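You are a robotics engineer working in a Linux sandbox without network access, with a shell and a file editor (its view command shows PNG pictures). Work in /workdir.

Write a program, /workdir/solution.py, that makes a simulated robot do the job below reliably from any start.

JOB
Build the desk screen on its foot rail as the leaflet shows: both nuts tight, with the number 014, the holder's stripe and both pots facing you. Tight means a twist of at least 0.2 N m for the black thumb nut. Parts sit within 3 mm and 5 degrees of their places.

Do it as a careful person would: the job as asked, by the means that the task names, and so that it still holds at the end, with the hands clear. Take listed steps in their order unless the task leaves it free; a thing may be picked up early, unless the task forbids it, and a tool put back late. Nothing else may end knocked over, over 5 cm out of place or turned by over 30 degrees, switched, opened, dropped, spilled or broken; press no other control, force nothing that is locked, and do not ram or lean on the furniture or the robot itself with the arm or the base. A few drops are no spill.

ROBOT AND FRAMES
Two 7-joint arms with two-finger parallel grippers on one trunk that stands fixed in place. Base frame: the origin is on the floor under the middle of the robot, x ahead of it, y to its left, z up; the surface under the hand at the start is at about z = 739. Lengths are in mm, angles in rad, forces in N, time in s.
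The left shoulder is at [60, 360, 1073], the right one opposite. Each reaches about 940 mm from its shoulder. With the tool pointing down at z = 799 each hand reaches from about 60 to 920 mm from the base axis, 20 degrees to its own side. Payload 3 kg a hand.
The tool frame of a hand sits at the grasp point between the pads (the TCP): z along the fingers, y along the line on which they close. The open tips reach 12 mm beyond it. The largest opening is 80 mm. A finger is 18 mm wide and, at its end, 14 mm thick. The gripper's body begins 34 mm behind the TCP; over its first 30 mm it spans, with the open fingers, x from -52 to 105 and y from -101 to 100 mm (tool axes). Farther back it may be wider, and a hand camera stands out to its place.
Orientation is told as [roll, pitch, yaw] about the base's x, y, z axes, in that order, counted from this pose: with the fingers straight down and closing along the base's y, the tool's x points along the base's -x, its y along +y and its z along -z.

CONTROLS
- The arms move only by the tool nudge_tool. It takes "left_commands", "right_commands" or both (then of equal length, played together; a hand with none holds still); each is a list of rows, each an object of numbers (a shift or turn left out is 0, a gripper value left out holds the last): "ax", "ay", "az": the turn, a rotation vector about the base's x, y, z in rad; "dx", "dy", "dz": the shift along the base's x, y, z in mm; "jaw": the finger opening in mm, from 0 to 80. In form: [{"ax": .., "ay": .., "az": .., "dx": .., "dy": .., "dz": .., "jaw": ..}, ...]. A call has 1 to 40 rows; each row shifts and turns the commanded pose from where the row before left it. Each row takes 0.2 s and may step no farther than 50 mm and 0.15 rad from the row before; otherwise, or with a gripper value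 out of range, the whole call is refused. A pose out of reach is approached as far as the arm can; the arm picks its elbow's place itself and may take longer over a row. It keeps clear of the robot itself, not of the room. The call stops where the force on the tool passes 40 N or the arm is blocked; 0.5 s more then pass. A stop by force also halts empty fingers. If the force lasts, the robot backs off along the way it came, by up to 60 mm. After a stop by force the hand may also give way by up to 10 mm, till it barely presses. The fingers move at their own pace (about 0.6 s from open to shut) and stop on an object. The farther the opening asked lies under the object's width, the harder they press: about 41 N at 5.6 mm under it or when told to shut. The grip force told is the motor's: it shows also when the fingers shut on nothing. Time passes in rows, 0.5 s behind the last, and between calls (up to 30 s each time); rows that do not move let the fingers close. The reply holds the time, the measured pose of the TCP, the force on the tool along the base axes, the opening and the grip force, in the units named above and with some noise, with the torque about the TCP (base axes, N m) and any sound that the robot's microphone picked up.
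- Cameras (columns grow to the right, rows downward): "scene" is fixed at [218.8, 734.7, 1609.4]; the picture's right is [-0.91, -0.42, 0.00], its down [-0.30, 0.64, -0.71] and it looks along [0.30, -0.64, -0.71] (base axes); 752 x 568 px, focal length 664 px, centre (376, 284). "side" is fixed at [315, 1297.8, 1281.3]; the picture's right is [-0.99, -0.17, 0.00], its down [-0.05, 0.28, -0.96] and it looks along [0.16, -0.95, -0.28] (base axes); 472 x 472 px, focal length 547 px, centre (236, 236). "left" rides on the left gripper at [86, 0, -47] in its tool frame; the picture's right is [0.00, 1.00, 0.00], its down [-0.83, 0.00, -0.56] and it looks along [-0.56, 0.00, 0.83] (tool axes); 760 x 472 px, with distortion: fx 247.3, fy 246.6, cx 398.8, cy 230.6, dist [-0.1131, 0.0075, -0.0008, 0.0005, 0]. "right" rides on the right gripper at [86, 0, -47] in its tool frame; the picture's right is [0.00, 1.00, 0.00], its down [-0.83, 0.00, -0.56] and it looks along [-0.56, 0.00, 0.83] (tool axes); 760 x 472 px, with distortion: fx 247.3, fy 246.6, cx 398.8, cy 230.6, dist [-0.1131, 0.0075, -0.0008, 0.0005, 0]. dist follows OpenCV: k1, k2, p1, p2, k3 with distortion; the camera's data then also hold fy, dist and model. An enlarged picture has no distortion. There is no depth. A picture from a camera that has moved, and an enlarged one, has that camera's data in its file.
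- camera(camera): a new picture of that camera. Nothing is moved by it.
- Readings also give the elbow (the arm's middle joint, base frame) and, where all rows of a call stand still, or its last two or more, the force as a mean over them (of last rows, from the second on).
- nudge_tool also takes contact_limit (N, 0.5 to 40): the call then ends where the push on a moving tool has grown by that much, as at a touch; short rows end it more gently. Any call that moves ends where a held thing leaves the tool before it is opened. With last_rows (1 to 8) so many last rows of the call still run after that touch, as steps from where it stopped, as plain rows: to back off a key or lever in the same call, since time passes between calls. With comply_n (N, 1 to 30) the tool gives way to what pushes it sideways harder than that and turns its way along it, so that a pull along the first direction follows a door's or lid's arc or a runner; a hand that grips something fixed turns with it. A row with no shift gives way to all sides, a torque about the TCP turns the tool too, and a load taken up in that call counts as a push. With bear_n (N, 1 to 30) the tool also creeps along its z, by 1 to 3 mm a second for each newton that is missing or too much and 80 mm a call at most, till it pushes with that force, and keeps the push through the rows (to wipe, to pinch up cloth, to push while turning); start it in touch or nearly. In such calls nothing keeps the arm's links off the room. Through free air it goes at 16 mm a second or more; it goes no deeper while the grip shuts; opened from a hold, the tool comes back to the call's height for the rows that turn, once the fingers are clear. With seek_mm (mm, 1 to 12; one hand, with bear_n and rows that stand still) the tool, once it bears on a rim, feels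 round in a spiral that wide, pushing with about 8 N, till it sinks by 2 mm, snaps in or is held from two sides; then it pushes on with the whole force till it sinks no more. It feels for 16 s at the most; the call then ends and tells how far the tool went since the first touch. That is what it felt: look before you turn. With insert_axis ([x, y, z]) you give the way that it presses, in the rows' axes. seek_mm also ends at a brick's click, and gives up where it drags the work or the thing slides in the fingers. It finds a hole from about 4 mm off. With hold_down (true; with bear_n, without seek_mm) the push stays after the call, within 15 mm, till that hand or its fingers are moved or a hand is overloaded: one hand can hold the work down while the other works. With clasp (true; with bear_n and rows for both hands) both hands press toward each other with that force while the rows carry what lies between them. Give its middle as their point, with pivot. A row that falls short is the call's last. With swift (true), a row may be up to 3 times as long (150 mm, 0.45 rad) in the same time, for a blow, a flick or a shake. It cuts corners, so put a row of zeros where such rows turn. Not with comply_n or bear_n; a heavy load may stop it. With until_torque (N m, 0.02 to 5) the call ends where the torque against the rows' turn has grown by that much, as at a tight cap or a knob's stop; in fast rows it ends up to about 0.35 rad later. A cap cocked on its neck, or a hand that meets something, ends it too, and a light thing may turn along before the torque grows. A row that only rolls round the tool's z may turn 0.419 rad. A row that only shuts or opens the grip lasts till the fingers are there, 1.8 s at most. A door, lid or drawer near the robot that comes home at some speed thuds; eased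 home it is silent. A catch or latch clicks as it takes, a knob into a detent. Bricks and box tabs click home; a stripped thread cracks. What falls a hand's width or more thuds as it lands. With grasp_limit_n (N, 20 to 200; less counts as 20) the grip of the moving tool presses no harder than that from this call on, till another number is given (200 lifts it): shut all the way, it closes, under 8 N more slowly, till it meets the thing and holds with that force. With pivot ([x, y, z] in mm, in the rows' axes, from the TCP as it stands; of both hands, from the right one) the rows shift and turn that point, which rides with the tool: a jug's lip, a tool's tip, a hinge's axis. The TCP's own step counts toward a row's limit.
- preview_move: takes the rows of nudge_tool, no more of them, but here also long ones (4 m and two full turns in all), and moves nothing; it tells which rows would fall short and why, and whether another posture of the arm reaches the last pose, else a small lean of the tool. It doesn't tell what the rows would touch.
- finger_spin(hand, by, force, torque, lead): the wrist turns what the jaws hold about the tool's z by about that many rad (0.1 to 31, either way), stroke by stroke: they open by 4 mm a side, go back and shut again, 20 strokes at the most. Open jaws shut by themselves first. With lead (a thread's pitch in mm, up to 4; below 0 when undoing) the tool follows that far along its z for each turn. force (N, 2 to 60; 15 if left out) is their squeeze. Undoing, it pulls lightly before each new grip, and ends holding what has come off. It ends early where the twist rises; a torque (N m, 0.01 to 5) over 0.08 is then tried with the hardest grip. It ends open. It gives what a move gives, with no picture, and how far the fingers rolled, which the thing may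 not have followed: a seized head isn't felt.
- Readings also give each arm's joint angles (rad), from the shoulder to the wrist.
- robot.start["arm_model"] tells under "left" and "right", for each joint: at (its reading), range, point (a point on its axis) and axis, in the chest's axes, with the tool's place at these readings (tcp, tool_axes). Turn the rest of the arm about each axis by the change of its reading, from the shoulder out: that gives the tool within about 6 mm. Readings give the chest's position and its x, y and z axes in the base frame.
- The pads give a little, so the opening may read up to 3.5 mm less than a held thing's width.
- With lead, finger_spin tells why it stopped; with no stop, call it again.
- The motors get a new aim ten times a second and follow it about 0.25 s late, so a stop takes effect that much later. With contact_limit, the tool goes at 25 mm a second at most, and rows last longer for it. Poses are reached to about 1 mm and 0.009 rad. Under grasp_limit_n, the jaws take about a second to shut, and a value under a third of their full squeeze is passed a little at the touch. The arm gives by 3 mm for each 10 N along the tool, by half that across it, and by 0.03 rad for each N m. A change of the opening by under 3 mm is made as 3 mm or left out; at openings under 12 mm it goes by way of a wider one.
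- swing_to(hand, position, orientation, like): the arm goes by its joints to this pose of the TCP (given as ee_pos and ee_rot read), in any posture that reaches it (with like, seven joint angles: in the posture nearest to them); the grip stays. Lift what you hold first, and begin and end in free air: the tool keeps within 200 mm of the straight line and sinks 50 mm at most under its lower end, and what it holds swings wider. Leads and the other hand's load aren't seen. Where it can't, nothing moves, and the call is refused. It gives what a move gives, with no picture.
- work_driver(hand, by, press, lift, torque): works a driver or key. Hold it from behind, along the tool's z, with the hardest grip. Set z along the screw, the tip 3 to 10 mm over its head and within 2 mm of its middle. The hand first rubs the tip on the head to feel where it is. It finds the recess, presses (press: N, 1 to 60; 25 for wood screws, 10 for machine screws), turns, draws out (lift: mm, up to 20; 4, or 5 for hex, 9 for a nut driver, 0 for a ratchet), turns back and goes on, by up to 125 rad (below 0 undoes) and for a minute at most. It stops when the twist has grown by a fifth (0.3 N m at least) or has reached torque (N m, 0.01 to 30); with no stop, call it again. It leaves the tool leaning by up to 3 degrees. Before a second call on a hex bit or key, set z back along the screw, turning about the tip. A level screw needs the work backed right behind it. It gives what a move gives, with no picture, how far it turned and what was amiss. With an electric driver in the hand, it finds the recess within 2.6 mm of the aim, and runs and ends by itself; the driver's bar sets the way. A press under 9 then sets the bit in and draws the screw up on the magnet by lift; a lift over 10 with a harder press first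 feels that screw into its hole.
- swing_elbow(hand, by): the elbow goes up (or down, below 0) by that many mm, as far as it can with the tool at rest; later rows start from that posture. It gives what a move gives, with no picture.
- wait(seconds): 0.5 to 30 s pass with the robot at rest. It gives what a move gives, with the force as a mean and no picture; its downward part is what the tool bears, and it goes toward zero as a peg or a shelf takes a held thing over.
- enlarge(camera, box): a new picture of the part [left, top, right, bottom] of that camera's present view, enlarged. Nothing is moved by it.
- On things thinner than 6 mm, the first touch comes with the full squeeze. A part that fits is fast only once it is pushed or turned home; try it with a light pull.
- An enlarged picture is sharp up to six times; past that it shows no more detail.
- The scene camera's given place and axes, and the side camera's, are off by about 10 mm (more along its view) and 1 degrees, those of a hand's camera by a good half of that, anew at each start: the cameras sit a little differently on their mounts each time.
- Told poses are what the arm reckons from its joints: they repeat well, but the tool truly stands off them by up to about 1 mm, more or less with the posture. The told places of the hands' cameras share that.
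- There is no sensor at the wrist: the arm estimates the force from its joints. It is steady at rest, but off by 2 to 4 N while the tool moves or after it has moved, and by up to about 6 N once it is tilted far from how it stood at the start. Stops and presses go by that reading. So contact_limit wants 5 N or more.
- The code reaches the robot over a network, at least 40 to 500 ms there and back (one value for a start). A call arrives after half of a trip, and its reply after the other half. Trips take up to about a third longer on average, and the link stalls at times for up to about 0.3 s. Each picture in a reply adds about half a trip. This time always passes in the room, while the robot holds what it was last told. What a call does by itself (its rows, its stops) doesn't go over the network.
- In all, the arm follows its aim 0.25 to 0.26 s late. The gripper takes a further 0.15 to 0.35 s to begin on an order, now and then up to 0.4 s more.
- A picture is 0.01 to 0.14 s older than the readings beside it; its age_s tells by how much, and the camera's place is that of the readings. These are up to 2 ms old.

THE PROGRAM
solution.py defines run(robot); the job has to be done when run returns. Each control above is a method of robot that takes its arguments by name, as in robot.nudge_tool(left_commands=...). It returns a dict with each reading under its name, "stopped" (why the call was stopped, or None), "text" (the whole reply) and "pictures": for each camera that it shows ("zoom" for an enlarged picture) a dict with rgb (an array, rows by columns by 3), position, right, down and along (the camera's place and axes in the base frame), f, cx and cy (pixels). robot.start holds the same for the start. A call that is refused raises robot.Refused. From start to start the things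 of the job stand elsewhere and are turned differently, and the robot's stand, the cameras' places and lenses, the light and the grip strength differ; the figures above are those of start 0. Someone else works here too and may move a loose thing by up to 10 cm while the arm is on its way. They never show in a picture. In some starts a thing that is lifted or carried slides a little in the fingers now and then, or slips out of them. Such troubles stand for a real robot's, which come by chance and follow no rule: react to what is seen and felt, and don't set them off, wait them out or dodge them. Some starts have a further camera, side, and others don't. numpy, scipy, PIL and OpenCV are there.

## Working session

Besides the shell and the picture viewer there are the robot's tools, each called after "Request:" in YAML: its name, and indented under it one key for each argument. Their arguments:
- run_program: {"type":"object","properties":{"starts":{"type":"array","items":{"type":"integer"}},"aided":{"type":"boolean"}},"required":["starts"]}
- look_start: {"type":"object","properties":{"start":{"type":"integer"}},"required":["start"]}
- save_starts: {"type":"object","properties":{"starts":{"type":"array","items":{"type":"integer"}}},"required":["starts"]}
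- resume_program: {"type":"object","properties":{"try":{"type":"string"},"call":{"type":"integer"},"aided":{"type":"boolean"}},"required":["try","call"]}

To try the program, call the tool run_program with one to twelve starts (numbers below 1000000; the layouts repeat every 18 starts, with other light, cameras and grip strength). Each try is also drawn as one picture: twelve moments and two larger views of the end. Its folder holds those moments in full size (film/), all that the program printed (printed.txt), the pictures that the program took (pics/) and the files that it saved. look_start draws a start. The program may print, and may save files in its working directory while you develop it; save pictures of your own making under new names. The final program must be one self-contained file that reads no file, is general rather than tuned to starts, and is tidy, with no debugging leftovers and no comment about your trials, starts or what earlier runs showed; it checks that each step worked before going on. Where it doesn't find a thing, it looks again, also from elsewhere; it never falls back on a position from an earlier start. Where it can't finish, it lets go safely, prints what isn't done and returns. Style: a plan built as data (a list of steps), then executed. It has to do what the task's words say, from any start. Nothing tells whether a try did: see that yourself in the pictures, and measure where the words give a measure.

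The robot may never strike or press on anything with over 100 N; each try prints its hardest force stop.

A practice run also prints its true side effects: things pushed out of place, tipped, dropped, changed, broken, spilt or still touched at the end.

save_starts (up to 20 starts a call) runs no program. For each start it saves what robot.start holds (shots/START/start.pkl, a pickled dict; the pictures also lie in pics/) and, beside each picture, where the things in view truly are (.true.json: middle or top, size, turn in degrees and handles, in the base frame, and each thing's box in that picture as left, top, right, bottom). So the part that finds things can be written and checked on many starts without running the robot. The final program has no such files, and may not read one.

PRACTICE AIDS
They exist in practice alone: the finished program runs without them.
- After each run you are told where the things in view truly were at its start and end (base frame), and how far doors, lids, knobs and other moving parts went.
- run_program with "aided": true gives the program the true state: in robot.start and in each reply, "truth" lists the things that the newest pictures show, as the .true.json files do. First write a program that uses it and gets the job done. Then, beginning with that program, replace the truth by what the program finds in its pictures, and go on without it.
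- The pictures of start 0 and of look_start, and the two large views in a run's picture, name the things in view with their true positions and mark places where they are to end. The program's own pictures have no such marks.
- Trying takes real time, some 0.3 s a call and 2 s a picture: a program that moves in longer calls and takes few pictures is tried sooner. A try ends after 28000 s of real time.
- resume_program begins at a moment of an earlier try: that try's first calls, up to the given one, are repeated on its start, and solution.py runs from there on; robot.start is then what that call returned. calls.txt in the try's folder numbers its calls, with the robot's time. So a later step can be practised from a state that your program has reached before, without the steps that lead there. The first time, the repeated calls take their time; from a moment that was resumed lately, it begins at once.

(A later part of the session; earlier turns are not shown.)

```bash
cd /workdir/dev; cat src/35_survey.py src/37_find.py
```

```text
# ---------------------------------------------------------------- finding things on the table

AREA = np.array([(200.0, -720.0), (1060.0, 720.0)])  # the corners of what the hands can reach
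CELL = 3.0
CELLS = ((AREA[1] - AREA[0]) / CELL).astype(int)


def thinned(rows, most):
    return rows[np.linspace(0, len(rows) - 1, min(most, len(rows))).astype(int)]


def cells_of(points):
    """The numbers of the table's cells under the points, as a pair of index arrays."""
    return tuple(np.moveaxis(np.clip((points[..., :2] - AREA[0]) / CELL, 0, CELLS - 1).round().astype(np.int32), -1, 0))


def footprint(boxes):
    """Which cells lie under the boxes."""
    under = np.zeros(CELLS, np.uint8)
    for corners in boxes.corners():
        cv2.fillConvexPoly(under, cv2.convexHull(np.column_stack(cells_of(corners)[::-1])), 1)
    return under > 0


class Survey:
    """Views of the table from many places, with the colour and the edges that each shows."""

    BINS = 8

    def __init__(self, views, table, greys=None):
        """greys: the table top's log colour for each hand's camera, where the views show too little of it."""
        self.views, self.table = views, table
        own = [self._grey(view) if greys is None else greys[view.hand] for view in views]
        self.greys = greys or [np.median([grey for grey, view in zip(own, views) if view.hand == k], 0) for k in (0, 1)]
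        self.tones = [np.log(view.smooth + 4) - grey for view, grey in zip(views, own)]
        self.labels = [self._labels(tones, round(55 * view.f / (view.eye[2] - table))) for view, tones in zip(views, self.tones)]
        self.open = [np.ones(labels.shape, bool) for labels in self.labels]
        self.clouds = {}

    def cover(self, boxes, colours=COLOURS):
        """Takes the pixels that show a known thing of those colours out of further searches."""
        for view, labels, still_open in zip(self.views, self.labels, self.open):
            shade = np.zeros(labels.shape, np.uint8)
            for pixels in view.project(boxes.grown(2).corners())[0]:
                cv2.fillConvexPoly(shade, cv2.convexHull(np.clip(pixels, -5000, 5000).round().astype(np.int32)), 1)
            still_open &= (shade == 0) | ((labels > WOOD) & ~np.isin(labels, colours))
        self.clouds = {}
        vars(self).pop("lines", None)

    def _grey(self, view):
        grid = np.mgrid[450:800:10, -500:400:10, self.table:self.table + 1].reshape(3, -1).T
        pixels, depth = view.project(grid)
        u, v = pixels[view.shows(pixels, depth)].astype(int).T
        return np.log(np.median(view.smooth[v, u] if len(u) > 50 else view.smooth.reshape(-1, 3), axis=0) + 4)

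    @staticmethod
    def _labels(tones, span):
        red, green, blue = np.moveaxis(tones, -1, 0)
        light = tones.max(-1)
        around = cv2.morphologyEx(np.minimum(light, 0.3), cv2.MORPH_CLOSE, np.ones((span, span), np.uint8))
        tests = [(red - green < -0.33) & (blue < green), red - green > 0.42, (blue - green > 0.25) & (blue - red > 0.3),
                 (light - around < -0.55) & (light < -0.55) & (blue - red > -0.3), blue - red < -0.2]
        return np.select(tests, [GREEN, ORANGE, BLUE, BLACK, WOOD], GREY).astype(np.uint8)

    @staticmethod
    def _segments(view):
        grey = np.clip(70 * np.log(view.smooth[..., 2] + 12) - 150, 0, 255).astype(np.uint8)
        found = cv2.createLineSegmentDetector(quant=0.6).detect(grey)[0]
        return np.reshape([] if found is None else found, (-1, 2, 2))

    @cached_property
    def segments(self):
        return [self._segments(view) for view in self.views]

    @cached_property
    def ridges(self):
        return [self._ridges(view) for view in self.views]

    def _ridges(self, view):
        """For each of some directions, a blurred map of the edges that run that way."""
        du, dv = (cv2.Sobel(view.smooth, -1, *order, scale=0.175) for order in ((1, 0), (0, 1)))
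        double = (dv * dv - du * du).sum(-1) - 2j * (du * dv).sum(-1)
        step = np.sqrt(np.abs(double)) / (view.smooth.mean(-1) + 25)
        strength = np.clip((step - cv2.blur(step, (7, 7)) * 0.8) / 0.05, 0, 1)
        angle = np.angle(double)
        maps = [strength * (np.cos(angle - 2 * np.pi * k / self.BINS) > 0.82) for k in range(self.BINS)]
        maps = [cv2.dilate((255 * m).astype(np.uint8), np.ones((3, 3), np.uint8)) for m in maps]
        return np.array([cv2.GaussianBlur(m, (0, 0), 1.1) for m in maps])

    def _locate(self, k, points):
        """The points' pixel numbers in view k, which of them are open to its sight, and their rays' slopes."""
        view = self.views[k]
        R, (width, height) = view.camera[:3, :3].T, view.size
        x, y, z = (R @ points.reshape(-1, 3).T - (R @ view.eye)[:, None]).astype(np.float32).reshape(3, *points.shape[:-1])
        x, y = x / np.maximum(z, 1), y / np.maximum(z, 1)
        u, v = ((float(view.f) * slope + float(centre + 0.5)).astype(np.int32) for slope, centre in zip((x, y), view.centre))
        inside = (z > 20) & (u > 2) & (u < width - 2) & (v > 2) & (v < height - 2)
        index = (v * width + u) * inside
        return index, inside & self.open[k].take(index), x, y

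    def _label_at(self, k, points):
        index, inside, _, _ = self._locate(k, points)
        return self.labels[k].take(index), inside

    def _ridge_at(self, k, points, along):
        """How plainly view k shows edges at the points that run that way, and which points it takes in."""
        index, inside, x, y = self._locate(k, points)
        a, b, c = (self.views[k].camera[:3, :3].T @ along.reshape(-1, 3).T).astype(np.float32).reshape(3, *along.shape[:-1])
        way = np.rint(np.arctan2(b - c * y, a - c * x) * (self.BINS / np.pi)).astype(np.int32) % self.BINS
        return self.ridges[k].take(way * self.labels[k].size + index) * inside / np.float32(255), inside

    @cached_property
    def lines(self):
        """The upright, the level and the sloping edges in space (n, 2 ends, 3) that several views bear out."""
        ends = []
        for view, found, still_open in zip(self.views, self.segments, self.open):
            u, v = np.clip(found.mean(1), 0, view.size - 1).astype(int).T
            length = np.linalg.norm(found[:, 0] - found[:, 1], axis=1) * still_open[v, u]
            ends.append(view.rays(found[np.argsort(-length)[:min(160, (length > 30).sum())]]))
        lines, sources = [], []
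        for (m, a, rays), (n, b, other) in itertools.combinations(zip(itertools.count(0, 160), self.views, ends), 2):
            planes = unit(np.cross(other[:, 0], other[:, 1]))
            depth = planes @ (b.eye - a.eye) / (rays @ planes.T + 1e-9)
            points = a.eye + depth.transpose(0, 2, 1)[..., None] * rays[:, None]
            good = ((points > (*AREA[0], self.table - 15)) & (points < (*AREA[1], self.table + 300))).all((2, 3))
            i, j = np.nonzero(good & (np.abs(unit(np.cross(rays[:, 0], rays[:, 1])) @ planes.T) < 0.985))
            span = other[j, 1] - other[j, 0]
            share = ((unit(points[i, j] - b.eye) - other[j, :1]) * span[:, None]).sum(-1) / (span ** 2).sum(1)[:, None]
            overlap = np.ptp(np.clip(share, 0, 1), axis=1) > 0.4 * np.maximum(1, np.ptp(share, axis=1))
            lines.append(points[i, j][overlap])
            sources.append(np.c_[m + i, n + j][overlap])
        lines, sources = np.concatenate(lines), np.concatenate(sources)
        steep = np.abs(unit(lines[:, 1] - lines[:, 0])[:, 2])
        upright, level = steep > 0.99, (steep < 0.25) & (lines[..., 2].max(1) < self.table + 125)
        level &= np.linalg.norm(lines[:, 1] - lines[:, 0], axis=1) > 65
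        lines[upright] = lines[upright].mean(1, keepdims=True) * (1, 1, 0) + np.outer((0, POST_TOP), Z) + self.table * Z
        return [self._borne_out(lines[which], sources[which], most)
                for which, most in ((upright, 40), (level, 300), (abs(steep - 0.85) < 0.1, 80))]

    def _borne_out(self, lines, sources, most):
        """The best of the lines, no two alike and only a few from each segment in a picture."""
        span = lines[:, 1:] - lines[:, :1]
        points = lines[:, :1] + np.linspace(0.06, 0.94, 10)[:, None] * span
        shown, inside = np.mean([self._ridge_at(k, points, unit(span)) for k in range(len(self.views))], -1).transpose(1, 0, 2)
        order = np.argsort(-(shown ** 2).sum(0) / (inside.sum(0) + 2) * np.linalg.norm(span[:, 0], axis=1) ** 0.3)
        lines, sources, kept, uses = lines[order], sources[order], [], np.zeros(160 * len(self.views))
        while len(lines) and len(kept) < most:
            kept.append(lines[0])
            length, way = np.linalg.norm(lines[0, 1] - lines[0, 0]), unit(lines[0, 1] - lines[0, 0])
            offset = lines - lines[0].mean(0)
            alike = (np.linalg.norm(np.cross(offset, way), axis=-1) < 6).all(1) & (np.abs(offset.mean(1) @ way) < length / 2)
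            uses[sources[alike]] += 1
            rest = ~alike & (uses[sources] < 3).all(1)
            lines, sources = lines[rest], sources[rest]
        return np.reshape(kept, (-1, 2, 3))

    def plan(self, images, height):
        """Each view's image as it falls on the level plane at that height over the table, in cells."""
        flat = []
        for view, image in zip(self.views, images):
            lens = np.array([(view.f, 0, view.centre[0]), (0, view.f, view.centre[1]), (0, 0, 1)])
            cells = np.column_stack([CELL * Y, CELL * X, (*AREA[0], self.table + height) - view.eye])
            flat.append(cv2.warpPerspective(image, lens @ view.camera[:3, :3].T @ cells, CELLS[::-1],
                                            flags=cv2.INTER_NEAREST | cv2.WARP_INVERSE_MAP))
        return np.array(flat)

    def bare_table(self, movable):
        """Which cells show the bare table top, or lie under the movable boxes."""
        marks = [(((np.ptp(tones, axis=-1) < 0.17) & (tones.mean(-1) > -0.4)).astype(np.uint8) + 1) * shown
                 for tones, shown in zip(self.tones, self.open)]
        flat = self.plan(marks, 0)
        return ndimage.binary_closing(((flat == 2).sum(0) > (flat == 1).sum(0)) | footprint(movable.grown(8)))

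    def cloud(self, colour):
        """The points over the table that have that colour in most views, and the number of each one's clump."""
        if colour not in self.clouds:
            marks = [((labels == colour).astype(np.uint8) + 1) * shown for labels, shown in zip(self.labels, self.open)]
            heights, layers = np.arange(4, 80, CELL), []
            for height in heights:
                flat = self.plan(marks, height)
                layers.append((flat == 2).sum(0) >= 0.55 * (flat > 0).sum(0) + 0.8)
            clumps = ndimage.label(np.stack(layers, -1), np.ones((3, 3, 3)))[0]
            index = np.argwhere(clumps)
            self.clouds[colour] = index * CELL + (*AREA[0], self.table + heights[0]), clumps[tuple(index.T)]
        return self.clouds[colour]

    def clumps(self, colour):
        points, numbers = self.cloud(colour)
        return [points[numbers == k] for k in np.nonzero(np.bincount(numbers) > 8)[0]]

    def likeness(self, shape, poses):
        """A quick score of many poses of a shape, by the edges and the colours that face the cameras."""
        edges, faces = shape.edges[shape.edges[:, 12] >= 0], thinned(shape.faces, 40)
        lengthwise = np.abs(edges[:, 3 + shape.boxes.half[0].argmax()]) > 0.9
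        edges = np.concatenate([thinned(edges[lengthwise], 36), thinned(edges[~lengthwise], 30)])
        points, along = transformed(poses, edges[:, :3]), transformed(poses, edges[:, 3:6], False)
        spots, sums = transformed(poses, faces[:, :3]), np.zeros((4, len(poses)))
        for k, view in enumerate(self.views):
            eye = np.einsum("hi,hij->hj", view.eye - poses[:, :3, 3], poses[:, :3, :3])

            def facing(rows, first):
                return eye @ rows[:, first:first + 3].T > (rows[:, :3] * rows[:, first:first + 3]).sum(1)
            ridge, inside = self._ridge_at(k, points, along)
            inside &= facing(edges, 6) | facing(edges, 9)
            label, shown = self._label_at(k, spots)
            weight = (shown & facing(faces, 3)) * faces[:, 7]
            sums += (ridge * inside).sum(1), inside.sum(1), ((label == faces[:, 6]) * weight).sum(1), weight.sum(1)
        return sums[0] / (sums[1] + 60) * sums[2] / (sums[3] + 10) * np.where(poses[:, 2, 2] > 0.8, 1, 0.88)

    def colour_match(self, shape, T, others):
        """The share of the shape's faces in sight that have their colour, as a mean over its colours."""
        points, normals = apply(T, shape.faces[:, :3]), shape.faces[:, 3:6] @ T[:3, :3].T
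        colours, sums = shape.faces[:, 6].astype(int), np.zeros((2, len(COLOURS)))
        for k, view in enumerate(self.views):
            label, seen = self._label_at(k, points)
            slant = (unit(view.eye - points) * normals).sum(1)
            seen &= slant > 0.15
            seen[seen] = ~(shape.hides(apply(inverse(T), view.eye), shape.faces[seen, :3]) | others.hide(view.eye, points[seen]))
            np.add.at(sums.T, colours, np.c_[label == colours, np.ones(len(label))] * (seen * slant)[:, None])
        weight = sums[1] / (sums[1] + 2)
        return (sums[0] / (sums[1] + 1e-6)) @ weight / (weight.sum() + 1e-6)
class Finder:
    """Searches a survey for the poses of known shapes."""

    def __init__(self, survey):
        self.survey, self.random = survey, np.random.default_rng(0)

    def _seeds_by_colour(self, kind, shape):
        seeds, rests = [], RESTS.get(kind, FACES)
        turns = np.array([resting(shape, up, yaw, (0, 0), self.survey.table)
                          for up in (Z, Z, *rests) for yaw in np.arange(0, 2 * np.pi, 0.13)])
        for points in self.survey.clumps(int(shape.faces[0, 6])):
            count = int(min(len(points), 1500) ** 0.5 * (4 if kind == "nut" else 15 if kind in STANDS else 40))
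            poses = turns[self.random.integers(len(turns), size=count)]
            places = self.random.choice(points, count)
            places[::3] = points.mean(0) + 0.2 * (places[::3] - points.mean(0))
            poses[:, :2, 3] += places[:, :2]
            poses[::2, 2, 3] += self.random.uniform(0, 0 if kind in STANDS else 10, len(poses[::2]))
            seeds += list(poses)
        return seeds

    def _seeds_by_lines(self, kind, shape):
        seeds, half = [], shape.boxes.half[0]
        axes = np.roll(np.eye(3), -half.argmax() - 1, 0)
        for ends in np.concatenate(self.survey.lines[kind != "post":2]):
            way = unit(ends[1] - ends[0])
            upright = abs(way[2]) > 0.99
            ways = [Z] if upright else [k * unit(way * (1, 1, abs(way[2]) > 0.04)) for k in SIDES]
            for way, roll in itertools.product(ways, np.arange(4) * np.pi / 2 if not upright else np.arange(0, np.pi, 0.26)):
                R = frame(way, X if upright else Z) @ turn(roll * Z) @ axes
                if (RESTS[kind] @ R[2]).max() > 0.95:
                    seeds += [pose(ends[np.argmax(signs[2] * ends @ way)] - R @ (shape.middle + signs @ axes * half), R)
                              for signs in itertools.product(SIDES, repeat=3)]
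        seeds = np.reshape(seeds, (-1, 4, 4))
        height = transformed(seeds, shape.boxes[:1].corners()[0])[..., 2].min(1) - self.survey.table
        lowered = seeds.copy()
        lowered[:, 2, 3] -= height
        return [*lowered[np.abs(height) < 8], *seeds[(height > 4) & (height < 40)]]

    def _seeds_near(self, shape, T):
        """Poses that share some edges with the given one: slid along or across it, or turned on the spot."""
        half = shape.boxes.half[0]
        slides = [share * min(2 * half[k], 70) * T[:3, k] for k in range(3) if abs(T[2, k]) < 0.5
                  for share in np.linspace(-1, 1, 41)]
        spun = [twisted(T, apply(T, shape.middle), yaw * Z) for yaw in np.arange(4) * np.pi / 2]
        spun += [on_table(shape, S, self.survey.table, 40) for S in spun]
        return [shifted(S, slide) for S in spun if S is not None for slide in slides]

    def _climb(self, shape, seeds, keep=6, stretch=0.0):
        """The likeliest few poses, each at the top of its own rise in likeness."""
        poses = np.reshape(seeds, (-1, 4, 4))
        if not len(poses):
            return []
        scores = np.concatenate([self.survey.likeness(shape, some) for some in np.array_split(poses, len(poses) // 500 + 1)])
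        reach = np.linalg.norm(shape.boxes.half[0])
        for count, step in ((48, 5.0), (24, 3.5), (16, 2.5), (10, 1.5), (keep, 1.0)):
            parents = []
            for T in poses[np.argsort(-scores)[:12 * count]]:
                if len(parents) < count and all(np.abs(T - other)[:3, :3].max() > 0.4 or
                                                np.abs(T - other)[:3, 3].max() > 1.5 * step for other in parents):
                    parents.append(T)
            poses = np.repeat(parents, 24, 0)
            noise = self.random.normal(size=(len(poses), 7)) * step * (self.random.random((len(poses), 7)) < 0.6)
            noise[::24] = 0
            noise[np.repeat([abs(lowest(shape, T) - self.survey.table) < 0.01 and not stretch for T in parents], 24), 2:5] = 0
            middles = transformed(poses, shape.middle[None])[:, 0] + noise[:, :3] * (1, 1, 0.3)
            radius = np.linalg.norm(poses[:, :2, :3] * shape.boxes.half[0], axis=(1, 2))
            turns = Rotation.from_rotvec(np.c_[noise[:, 3:5] * 0.15 / reach, noise[:, 5] / radius]).as_matrix()
            poses[:, :3, :3] = turns @ poses[:, :3, :3] * (1 + stretch * noise[:, 6] / reach)[:, None, None]
            poses[:, :3, 3] = middles - poses[:, :3, :3] @ shape.middle
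            scores = self.survey.likeness(shape, poses).reshape(-1, 24)
            poses, scores = poses[24 * np.arange(len(scores)) + scores.argmax(1)], scores.max(1)
        return poses[scores >= 0.8 * scores.max()]

    def judge(self, shape, T, others, reach=4.0):
        """The pose fitted to the survey, and how well the survey bears it out (0 to 1)."""
        views, table, fits = self.survey.views, self.survey.table, []
        if on_table(shape, T, table, 0.1) is None:
            fits.append((fit_pose(shape, T, views, reach, leeway_about(T, Z, 6, 2, 0.2, 0.03), others), 0.9))
            T = fits[0][0].pose
        T = on_table(shape, T, table, 6 if shape.boxes.half.max() > 80 else 3.2)
        if T is not None:
            fits.append((fit_pose(shape, T, views, reach, leeway_about(T, Z, 6, 0.001, 0.2, 1e-6), others), 1.0))
        found = [(fit.pose, fit.merit * self.survey.colour_match(shape, fit.pose, others)
                  * usual * (1 if fit.pose[2, 2] > 0.8 else 0.8) * (-4 < lowest(shape, fit.pose) - table < 45))
                 for fit, usual in fits]
        return max(found, key=lambda item: item[1])

    def find(self, kind, shape, known):
        """The best pose for one more thing of that kind beside the known parts, and its merit."""
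        taken = Boxes.join(part.opaque for part in known if part.kind not in STANDS or kind in STANDS)
        seeds = self._seeds_by_lines(kind, shape) if kind in LONG else self._seeds_by_colour(kind, shape)
        seeds += [shifted(twin.pose, k * gap * twin.pose[:3, 1]) for twin in known if twin.kind == kind == "panel"
                  for gap in range(30, 100, 3) for k in SIDES]
        best, tried = (None, 0.0), []
        for _ in range(2):
            for T in self._climb(shape, seeds):
                if all(max(np.array(apart(T, other)) / (2.5, 0.08)) > 1 for other in tried):
                    tried.append(T)
                    T, merit = self.judge(shape, T, taken)
                    if merit > best[1] and (kind in STANDS or shape.opaque[:1].at(T).gaps(taken).min() > -4):
                        best = T, merit
            seeds = self._seeds_near(shape, best[0]) if best[1] else []
        return best

    def study(self, part, others):
        """The best of the poses that a first sight could have mistaken for the part's, and its merit."""
        shape, seeds = part.shape, []
        half, rests = shape.boxes.half[0], np.array(RESTS.get(part.kind, FACES))
        for R in sorted(Rotation.create_group("O").as_matrix(), key=lambda R: -np.trace(R)):
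            T = part.pose @ pose(shape.middle, R) @ pose(-shape.middle)
            usual = np.abs(np.abs(R) @ half - half).max() < 7 and (rests @ T[2, :3]).max() > 0.7
            if not seeds or usual and all(apart(like, seed)[1] > 0.1 for like in like_poses(part.kind, T) for seed in seeds):
                seeds.append(T)
        best = max((self.judge(shape, T, others, 5.0) for T in seeds), key=lambda item: item[1])
        for axis, most in enumerate(np.minimum(half / 4 + 8, 50)):
            slides = [k * length for length in np.arange(7, most, 7) for k in SIDES]
            rivals = [self.judge(shape, shifted(best[0], slide * best[0][:3, axis]), others) for slide in slides]
            best = max(best, *rivals, key=lambda item: item[1])
        return best

    def find_foot_rail(self):
        """The foot rail's pose, the kit's size and the merit, from the pairs of black clumps that could be its spigots."""
        tops = [points[points[:, 2] > points[:, 2].max() - 20].mean(0) for points in self.survey.clumps(BLACK)
                if len(points) < 4000]
        seeds = []
        for a, b in itertools.permutations(tops, 2):
            size = np.linalg.norm((b - a)[:2]) / (2 * SPIGOT_X)
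            if 0.86 < size < 1.14 and b[1] < a[1]:
                R = size * frame(Z, np.cross(Z, b - a))
                seeds += [pose((*(a + b)[:2] / 2, self.survey.table + rise), R) for rise in range(-18, 19, 3)]
        best = None, 1.0, 0.0
        for T in self._climb(shape_of("foot rail", 1.0), seeds, keep=3, stretch=1.0):
            size = np.linalg.norm(T[:3, 0])
            shape, T = shape_of("foot rail", size), pose(T[:3, 3], frame(Z, T[:3, 1]))
            fit = fit_pose(shape, T, self.survey.views, 4.0, (6, 6, 6, 1e-4, 1e-4, 0.1))
            best = max(best, (fit.pose, size, fit.support * self.survey.colour_match(shape, fit.pose, Boxes())),
                       key=lambda item: item[2])
        return best

    def find_leaflets(self):
        """Boxes round the sloping boards that many lines lie in."""
        lines, boards = self.survey.lines[2], []
        for _ in range(2):
            best = np.zeros(len(lines), bool), None
            for a, b in lines:
                slope = unit(b - a) * np.sign(b[2] - a[2])
                if slope[0] > 0.25:
                    board = pose(a - slope * (a[2] - self.survey.table) / slope[2], frame(slope, -Z))
                    local = apply(inverse(board), lines)
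                    square = np.abs(unit(local[:, 1] - local[:, 0]))[:, 2] > 0.998
                    inside = (np.abs(local[..., 1]) < 5).all(1) & (np.abs(local[..., 0]) < 460).all(1) & square
                    best = max(best, (inside, board), key=lambda item: item[0].sum())
            inside, board = best
            if inside.sum() >= 5 and np.ptp(lines[inside] @ board[:3, 0]) > 150:
                across = apply(inverse(board), lines[inside])[..., 0]
                spare = max(0, 450 - np.ptp(across)) * np.array([board[1, 3] > 0, board[1, 3] <= 0]) + 10
                boards.append(Boxes.spanning([(across.min() - spare[0], -2, 0), (across.max() + spare[1], 30, 335)]).at(board))
                lines = lines[~boards[-1].grown(60).contain(lines.mean(1))[:, 0]]
        return Boxes.join(boards)
```

```bash
cd /workdir/dev; cat src/40_arm.py src/50_world.py
```

```text
# ---------------------------------------------------------------- the arms

def finger_lines(opening):
    """The edges of both fingers that the hand's camera sees."""
    lines = np.array([((8.27, 8.2, 10.03), (8.17, 0, 9.98)), ((8.57, 9.3, 8.63), (8.67, 9.3, -5.62)),
                      ((8.92, 7.9, -5.97), (-8.68, 8.1, -5.73)), ((-8.68, 8.1, -5.73), (-8.78, 0, -5.43)),
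                      ((-8.78, 0, -5.43), (-9.05, 0, 0.57)), ((8.77, 14.1, 8.78), (8.92, 14.15, -5.62)),
                      ((9.22, 15, -5.67), (9.57, 24.6, -20.72)), ((8.92, 7.9, -5.97), (9.58, 17.4, -21.72)),
                      ((9.18, 15.9, -22.42), (9.18, 12.5, -22.47)), ((10.38, 11.7, -22.51), (10.2, 11.35, -28.16)),
                      ((9.97, 25.25, -21.12), (10.01, 25.35, -30.22))]) + opening / 2 * Y
    return Wire(np.concatenate([lines, lines * (1, -1, 1)]))


class Chain:
    """An arm's kinematics, for many postures at once."""

    EASY = np.array([0, -0.1, 0, 2.0, 0, 1.2, -0.8])

    def __init__(self, model, chest, tool):
        self.rest, self.limits = np.array(model["at"]), np.array(model["range"])
        self.points, self.axes, self.tool = np.array(model["point"]) + chest, unit(model["axis"]), tool
        self.skew = np.cross(np.eye(3), self.axes[:, None])
        self.shoulder = self.points[0]

    def forward(self, joints):
        """The tool's poses, and the points and axes of the joints."""
        count = len(joints)
        R, p = np.tile(np.eye(3), (count, 1, 1)), np.zeros((count, 3))
        change = (joints - self.rest)[..., None, None]
        turns = np.eye(3) + np.sin(change) * self.skew + (1 - np.cos(change)) * (self.skew @ self.skew)
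        points, axes = np.zeros((2, count, 7, 3))
        for k in range(7):
            points[:, k], axes[:, k] = R @ self.points[k] + p, R @ self.axes[k]
            R = R @ turns[:, k]
            p = points[:, k] - R @ self.points[k]
        tools = np.tile(np.eye(4), (count, 1, 1))
        tools[:, :3, :3], tools[:, :3, 3] = R, p
        return tools @ self.tool, points, axes

    def solve(self, goals, joints, rounds, easy=None):
        """Postures for the goals, by least motion from the given ones or drawn toward the posture easy.

        Also tells how much room each has (rad) to the joints' limits and to a straight arm; below 0 it fails.
        """
        for remaining in range(rounds, -1, -1):
            tools, points, axes = self.forward(joints)
            error = np.c_[(goals[:, :3, 3] - tools[:, :3, 3]) / 300,
                          rotvec(goals[:, :3, :3] @ tools[:, :3, :3].transpose(0, 2, 1))]
            if remaining:
                J = np.concatenate([np.cross(axes, tools[:, None, :3, 3] - points) / 300, axes], 2).transpose(0, 2, 1)
                pull = np.zeros_like(joints)
                if easy is not None and remaining > 4:
                    tight = joints - np.clip(joints, self.limits[:, 0] + 0.6, self.limits[:, 1] - 0.6)
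                    pull = 0.25 * (easy - joints) * (1, 0.3, 1, 0, 0.5, 0, 0) - 0.8 * tight
                rest = error[..., None] - J @ pull[..., None]
                step = pull + (J.transpose(0, 2, 1) @ np.linalg.solve(J @ J.transpose(0, 2, 1) + 2e-3 * np.eye(6), rest))[..., 0]
                step /= np.maximum(1, np.abs(step).max(1, keepdims=True) / 0.5)
                joints = np.clip(joints + step, *self.limits.T)
        room = np.minimum(joints - self.limits[:, 0], self.limits[:, 1] - joints).min(1)
        room = np.minimum(room, joints[:, 3] - 0.55)
        return joints, np.where(np.linalg.norm(error, axis=1) < 0.012, room, -1.0)

    def reach(self, goals):
        """Easy postures for the goals, and the room in each."""
        wrists = goals[:, :3, 3] - 207 * goals[:, :3, 2] - self.shoulder
        joints, room = np.tile(self.EASY, (len(goals), 1)), np.full(len(goals), -1.0)
        joints[:, 0] = self.axes[0, 2] * np.arctan2(wrists[:, 1], wrists[:, 0])
        near = np.linalg.norm(wrists, axis=1) < 815
        if near.any():
            joints[near], room[near] = self.solve(goals[near], joints[near], 20, joints[near])
        return joints, room

    def link_boxes(self, joints):
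        """The wrist, the forearm and the upper arm, for each posture."""
        tools, points, axes = self.forward(joints)
        flange = tools[:, :3, 3] - 207 * tools[:, :3, 2]
        ends = np.stack([flange, points[:, 5], points[:, 3], points[:, 1]], 1)
        along = unit(np.diff(ends, axis=1))
        side = unit(np.cross(along, np.stack([tools[:, :3, 2], axes[:, 3], axes[:, 3]], 1)))
        half = np.zeros(along.shape) + [(50, 65, 70), (55, 75, 75), (65, 75, 75)]
        half[..., 0] += np.linalg.norm(np.diff(ends, axis=1), axis=-1) / 2
        return Boxes((ends[:, 1:] + ends[:, :-1]) / 2, np.stack([along, side, np.cross(along, side)], -1), half)


def steps_along(start, path, stride, swing):
    """Poses from start through the path's corners, at most stride (mm) and swing (rad) apart."""
    poses = []
    for a, b in zip([start, *path], path):
        distance, angle = apart(a, b)
        count = max(1, int(np.ceil(max(distance / stride, angle / swing))))
        poses += [between(a, b, (k + 1) / count) for k in range(count)]
    return poses


class Hand:
    """One arm with its gripper and its camera."""

    def __init__(self, robot, name):
        self.robot, self.name = robot, name
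        self.side = 1 if name == "left" else -1
        self.load = self.grip = self.grasp = None  # the part it holds, the grip's number, the tool's pose in the part's frame
        self.read(robot.start)
        self.aim, self.jaw = self.pose, OPEN
        self.chain = Chain(robot.start["arm_model"][name], robot.start["chest position"], self.pose)
        self.lens = robot.start["pictures"][name]
        self.told_mount = self.mount = inverse(self.pose) @ self.told_camera(self.lens)
        self.calibrated = False
        self.parking = pose((400, 480 * self.side, 1160), pointing(0.4 * self.side))

    @property
    def boxes(self):
        return Boxes.join([hand_boxes(self.width).at(self.pose), self.chain.link_boxes(self.joints[None])])

    def read(self, reply):
        def reading(key):
            return np.array(reply[f"{self.name}_{key}"], float)
        self.pose = pose(reading("ee_pos"), Rotation.from_euler("xyz", reading("ee_rot")).as_matrix() @ DOWN)
        self.joints, self.width = reading("joint angles"), float(reading("gripper_width"))
        self.force, self.torque = reading("ft_force"), reading("torque")
        self.stopped, self.text = reply["stopped"], reply["text"]
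        if self.load:
            self.load.pose = self.pose @ inverse(self.grasp)

    def rows(self, poses):
        rows = []
        for a, b in zip([self.aim, *poses], poses):
            step = np.r_[b[:3, 3] - a[:3, 3], rotvec(b[:3, :3] @ a[:3, :3].T)]
            rows.append(dict(zip(("dx", "dy", "dz", "ax", "ay", "az"), step.tolist())))
        return rows

    def play(self, poses, jaw=None, **options):
        """Plays one row for each pose. False if it was stopped."""
        for first in range(0, len(poses), 40):
            rows = self.rows(poses[first:first + 40])
            if jaw is not None:
                rows[0]["jaw"] = self.jaw = float(np.clip(jaw, 0, OPEN))
            self.read(self.robot.nudge_tool(**{f"{self.name}_commands": rows}, **options))
            self.aim = poses[first:first + 40][-1]
            gives_way = "bear_n" in options or "comply_n" in options
            distance, angle = apart(self.pose, self.aim)
            if not (self.stopped or gives_way) and (distance > 12 or angle > 0.08):
                self.stopped = "fell short"
            if self.stopped or gives_way:
                self.aim = self.pose
            if self.stopped:
                return False
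        return True

    def move(self, *path, stride=48.0, swing=0.145, **options):
        return self.play(steps_along(self.aim, path, stride, swing), **options)

    def set_jaw(self, opening, **options):
        return self.play([self.aim], jaw=opening, **options)

    def use(self, control, **arguments):
        """Calls one of the controls that move the arm by themselves."""
        self.read(getattr(self.robot, control)(hand=self.name, **arguments))
        self.aim = self.pose

    def swing(self, goal, joints):
        """Goes by the joints to the goal, in that posture."""
        try:
            self.use("swing_to", position=goal[:3, 3].tolist(), like=joints.tolist(),
                     orientation=Rotation.from_matrix(goal[:3, :3] @ DOWN).as_euler("xyz").tolist())
        except self.robot.Refused:
            self.move(goal)

    @staticmethod
    def told_camera(picture):
        left, _, right = np.linalg.svd(np.column_stack([picture[key] for key in ("right", "down", "along")]))
        return pose(picture["position"], left @ right)

    def pixels(self, points, tool):
        """Where points show in the camera's whole picture when the tool is there."""
        local = apply(inverse(tool @ self.mount), points)
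        flat = local[:, :2] / np.maximum(local[:, 2:], 0.3 * np.linalg.norm(local, axis=1, keepdims=True))
        r2 = (flat ** 2).sum(1, keepdims=True)
        k1, k2 = self.lens["dist"][:2]
        return flat * (1 + k1 * r2 + k2 * r2 ** 2) * self.lens["f"] + (self.lens["cx"], self.lens["cy"])

    def snap(self, box):
        picture = self.robot.enlarge(camera=self.name, box=[int(v) for v in box])["pictures"]["zoom"]
        self.pose = self.told_camera(picture) @ inverse(self.told_mount)
        own = hand_boxes(self.width)[:8].grown(1.0).at(self.pose)
        return View(picture, self.pose @ self.mount, self.pose, own, int(self.name == "right"))

    def look(self, points, border=20.0):
        """An enlarged view that takes in the points and a border (mm) round them."""
        points = np.concatenate([points + k * border * way for way in (X, Y, Z) for k in SIDES])
        size = np.array(self.lens["rgb"].shape[1::-1])
        pixels = np.clip(self.pixels(points, self.pose), 0, size)
        extent = size * np.clip((np.ptp(pixels, axis=0) / size).max(), 1 / 6, 0.7)
        corner = np.clip((pixels.min(0) + pixels.max(0) - extent) / 2, 0, size - extent)
        return self.snap(np.r_[corner, corner + extent])

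    def calibrate(self):
        """Finds how the camera truly sits on the hand, from the open fingers in its view."""
        if self.calibrated:
            return
        fingers = finger_lines(OPEN)
        ends = apply(self.pose, fingers.edges[:, :3])
        views = [self.look(half, 14) for half in np.split(ends, 2)]
        for view in views:
            view.screens, tool = Boxes(), view.tool
        shifts = np.array(list(itertools.product(np.arange(-14, 15, 3.5), np.arange(-14, 15, 3.5), np.arange(-30, 31, 5))))
        shifts = shifts[np.argsort(np.linalg.norm(shifts * (1, 1, 0.5), axis=1))] @ views[0].camera[:3, :3].T
        best = Fit(tool)
        for batch in np.array_split(shifts, 12):
            fits = [fit_pose(fingers, tool, views, 2.5, (12, 12, 12, 0.001, 0.001, 0.001), start=shifted(tool, shift))
                    for shift in batch]
            fits = [fit_pose(fingers, tool, views, 1.5, (12, 12, 12, 0.02, 0.01, 0.02), start=fit.pose)
                    for fit in sorted(fits, key=lambda fit: -fit.support)[:4]]
            best = max(best, *fits, key=lambda fit: fit.support)
            if best.support > 0.8:
                break
        if best.support > 0.65:
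            self.mount, self.calibrated = inverse(best.pose) @ tool @ self.mount, True


def move_together(goals):
    """Moves both hands straight to their goals at once."""
    count = max(len(steps_along(hand.aim, [goal], 48, 0.145)) for hand, goal in goals.items())
    commands = {f"{hand.name}_commands":
                hand.rows([between(hand.aim, goal, min(1, (k + 1) / count)) for k in range(count + 1)])
                for hand, goal in goals.items()}
    reply = next(iter(goals)).robot.nudge_tool(**commands)
    for hand, goal in goals.items():
        hand.read(reply)
        hand.aim = hand.pose if hand.stopped else goal
# ---------------------------------------------------------------- what is where

KIT = ("top rail", "pocket rail", "nut", "nut", "cup", "caddy", "panel", "panel", "post", "post", "holder",
       "tile 4", "tile 0", "tile 1")  # in the order in which they are looked for


class World:
    """The table, the foot rail and the parts, as last seen. A part that isn't found has no pose."""

    def __init__(self):
        self.table, self.size, self.foot = 739.0, 1.0, None
        self.parts, self.leaflets, self.bare, self.greys = [], Boxes(), None, None

    @property
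    def known(self):
        return [part for part in self.parts if part.pose is not None]

    @property
    def loose(self):
        return [part for part in self.known if part.kind in KIT and not part.fixed]

    def obstacles(self, without=()):
        top = Boxes.spanning([(*AREA[0] - (0, 300), self.table - 80), (*AREA[1] + 300, self.table)])
        return Boxes.join([top, self.leaflets.grown((25, 3, 15))] + [p.boxes for p in self.known if p not in without])

    def screens(self, part):
        """What may hide the part."""
        return Boxes.join(other.opaque for other in self.known if other is not part)

    def take_stock(self, views):
        """Checks the loose parts in a survey's views, and searches for those that aren't where they were."""
        survey = Survey(views, self.table)
        finder, first = Finder(survey), self.foot is None
        if first and not self._find_foot_rail(finder):
            return
        survey.cover(self.leaflets)
        for part in self.known:
            if not part.fixed:
                T, merit = finder.judge(part.shape, part.pose, self.screens(part), 3.0)
                if merit < 0.7 * part.merit or apart(T, part.pose)[0] > 8:
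                    part.pose = None
        for part in self.known:
            survey.cover(part.boxes, part.shape.faces[:, 6])
        for part in self.parts:
            if part.pose is None:
                T, part.merit = finder.find(part.kind, part.shape, self.known)
                if part.merit > (0.17 if part.kind in TILES else 0.28 if part.kind in LONG + STANDS else 0.2):
                    part.pose = T
                    survey.cover(part.boxes, part.shape.faces[:, 6])
                if first and part.kind in ("pocket rail", "holder"):
                    self._adjust(survey)
        self.greys = survey.greys
        self.bare = survey.bare_table(Boxes.join(part.boxes for part in self.loose if part.kind != "panel"))

    def _find_foot_rail(self, finder):
        T, self.size, merit = finder.find_foot_rail()
        if merit > 0.25:
            self.parts = [Part(kind, shape_of(kind, self.size)) for kind in ("foot rail", *KIT, *STANDS)]
            self.foot = self.parts[0]
            self.foot.pose, self.foot.fixed, self.table = T, True, T[2, 3]
            self._adjust(finder.survey)
            self.leaflets = finder.find_leaflets()
        return self.foot is not None

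    def _adjust(self, survey):
        flat = [part for part in self.known if part.kind in ("foot rail", "top rail", "pocket rail", "nut", "post")
                and on_table(part.shape, part.pose, self.table, 0.5) is not None]
        self.size = adjust(survey.views, flat, self.size)
        self.table = survey.table = self.foot.pose[2, 3]
        for part in self.parts:
            part.shape = shape_of(part.kind, self.size)
```

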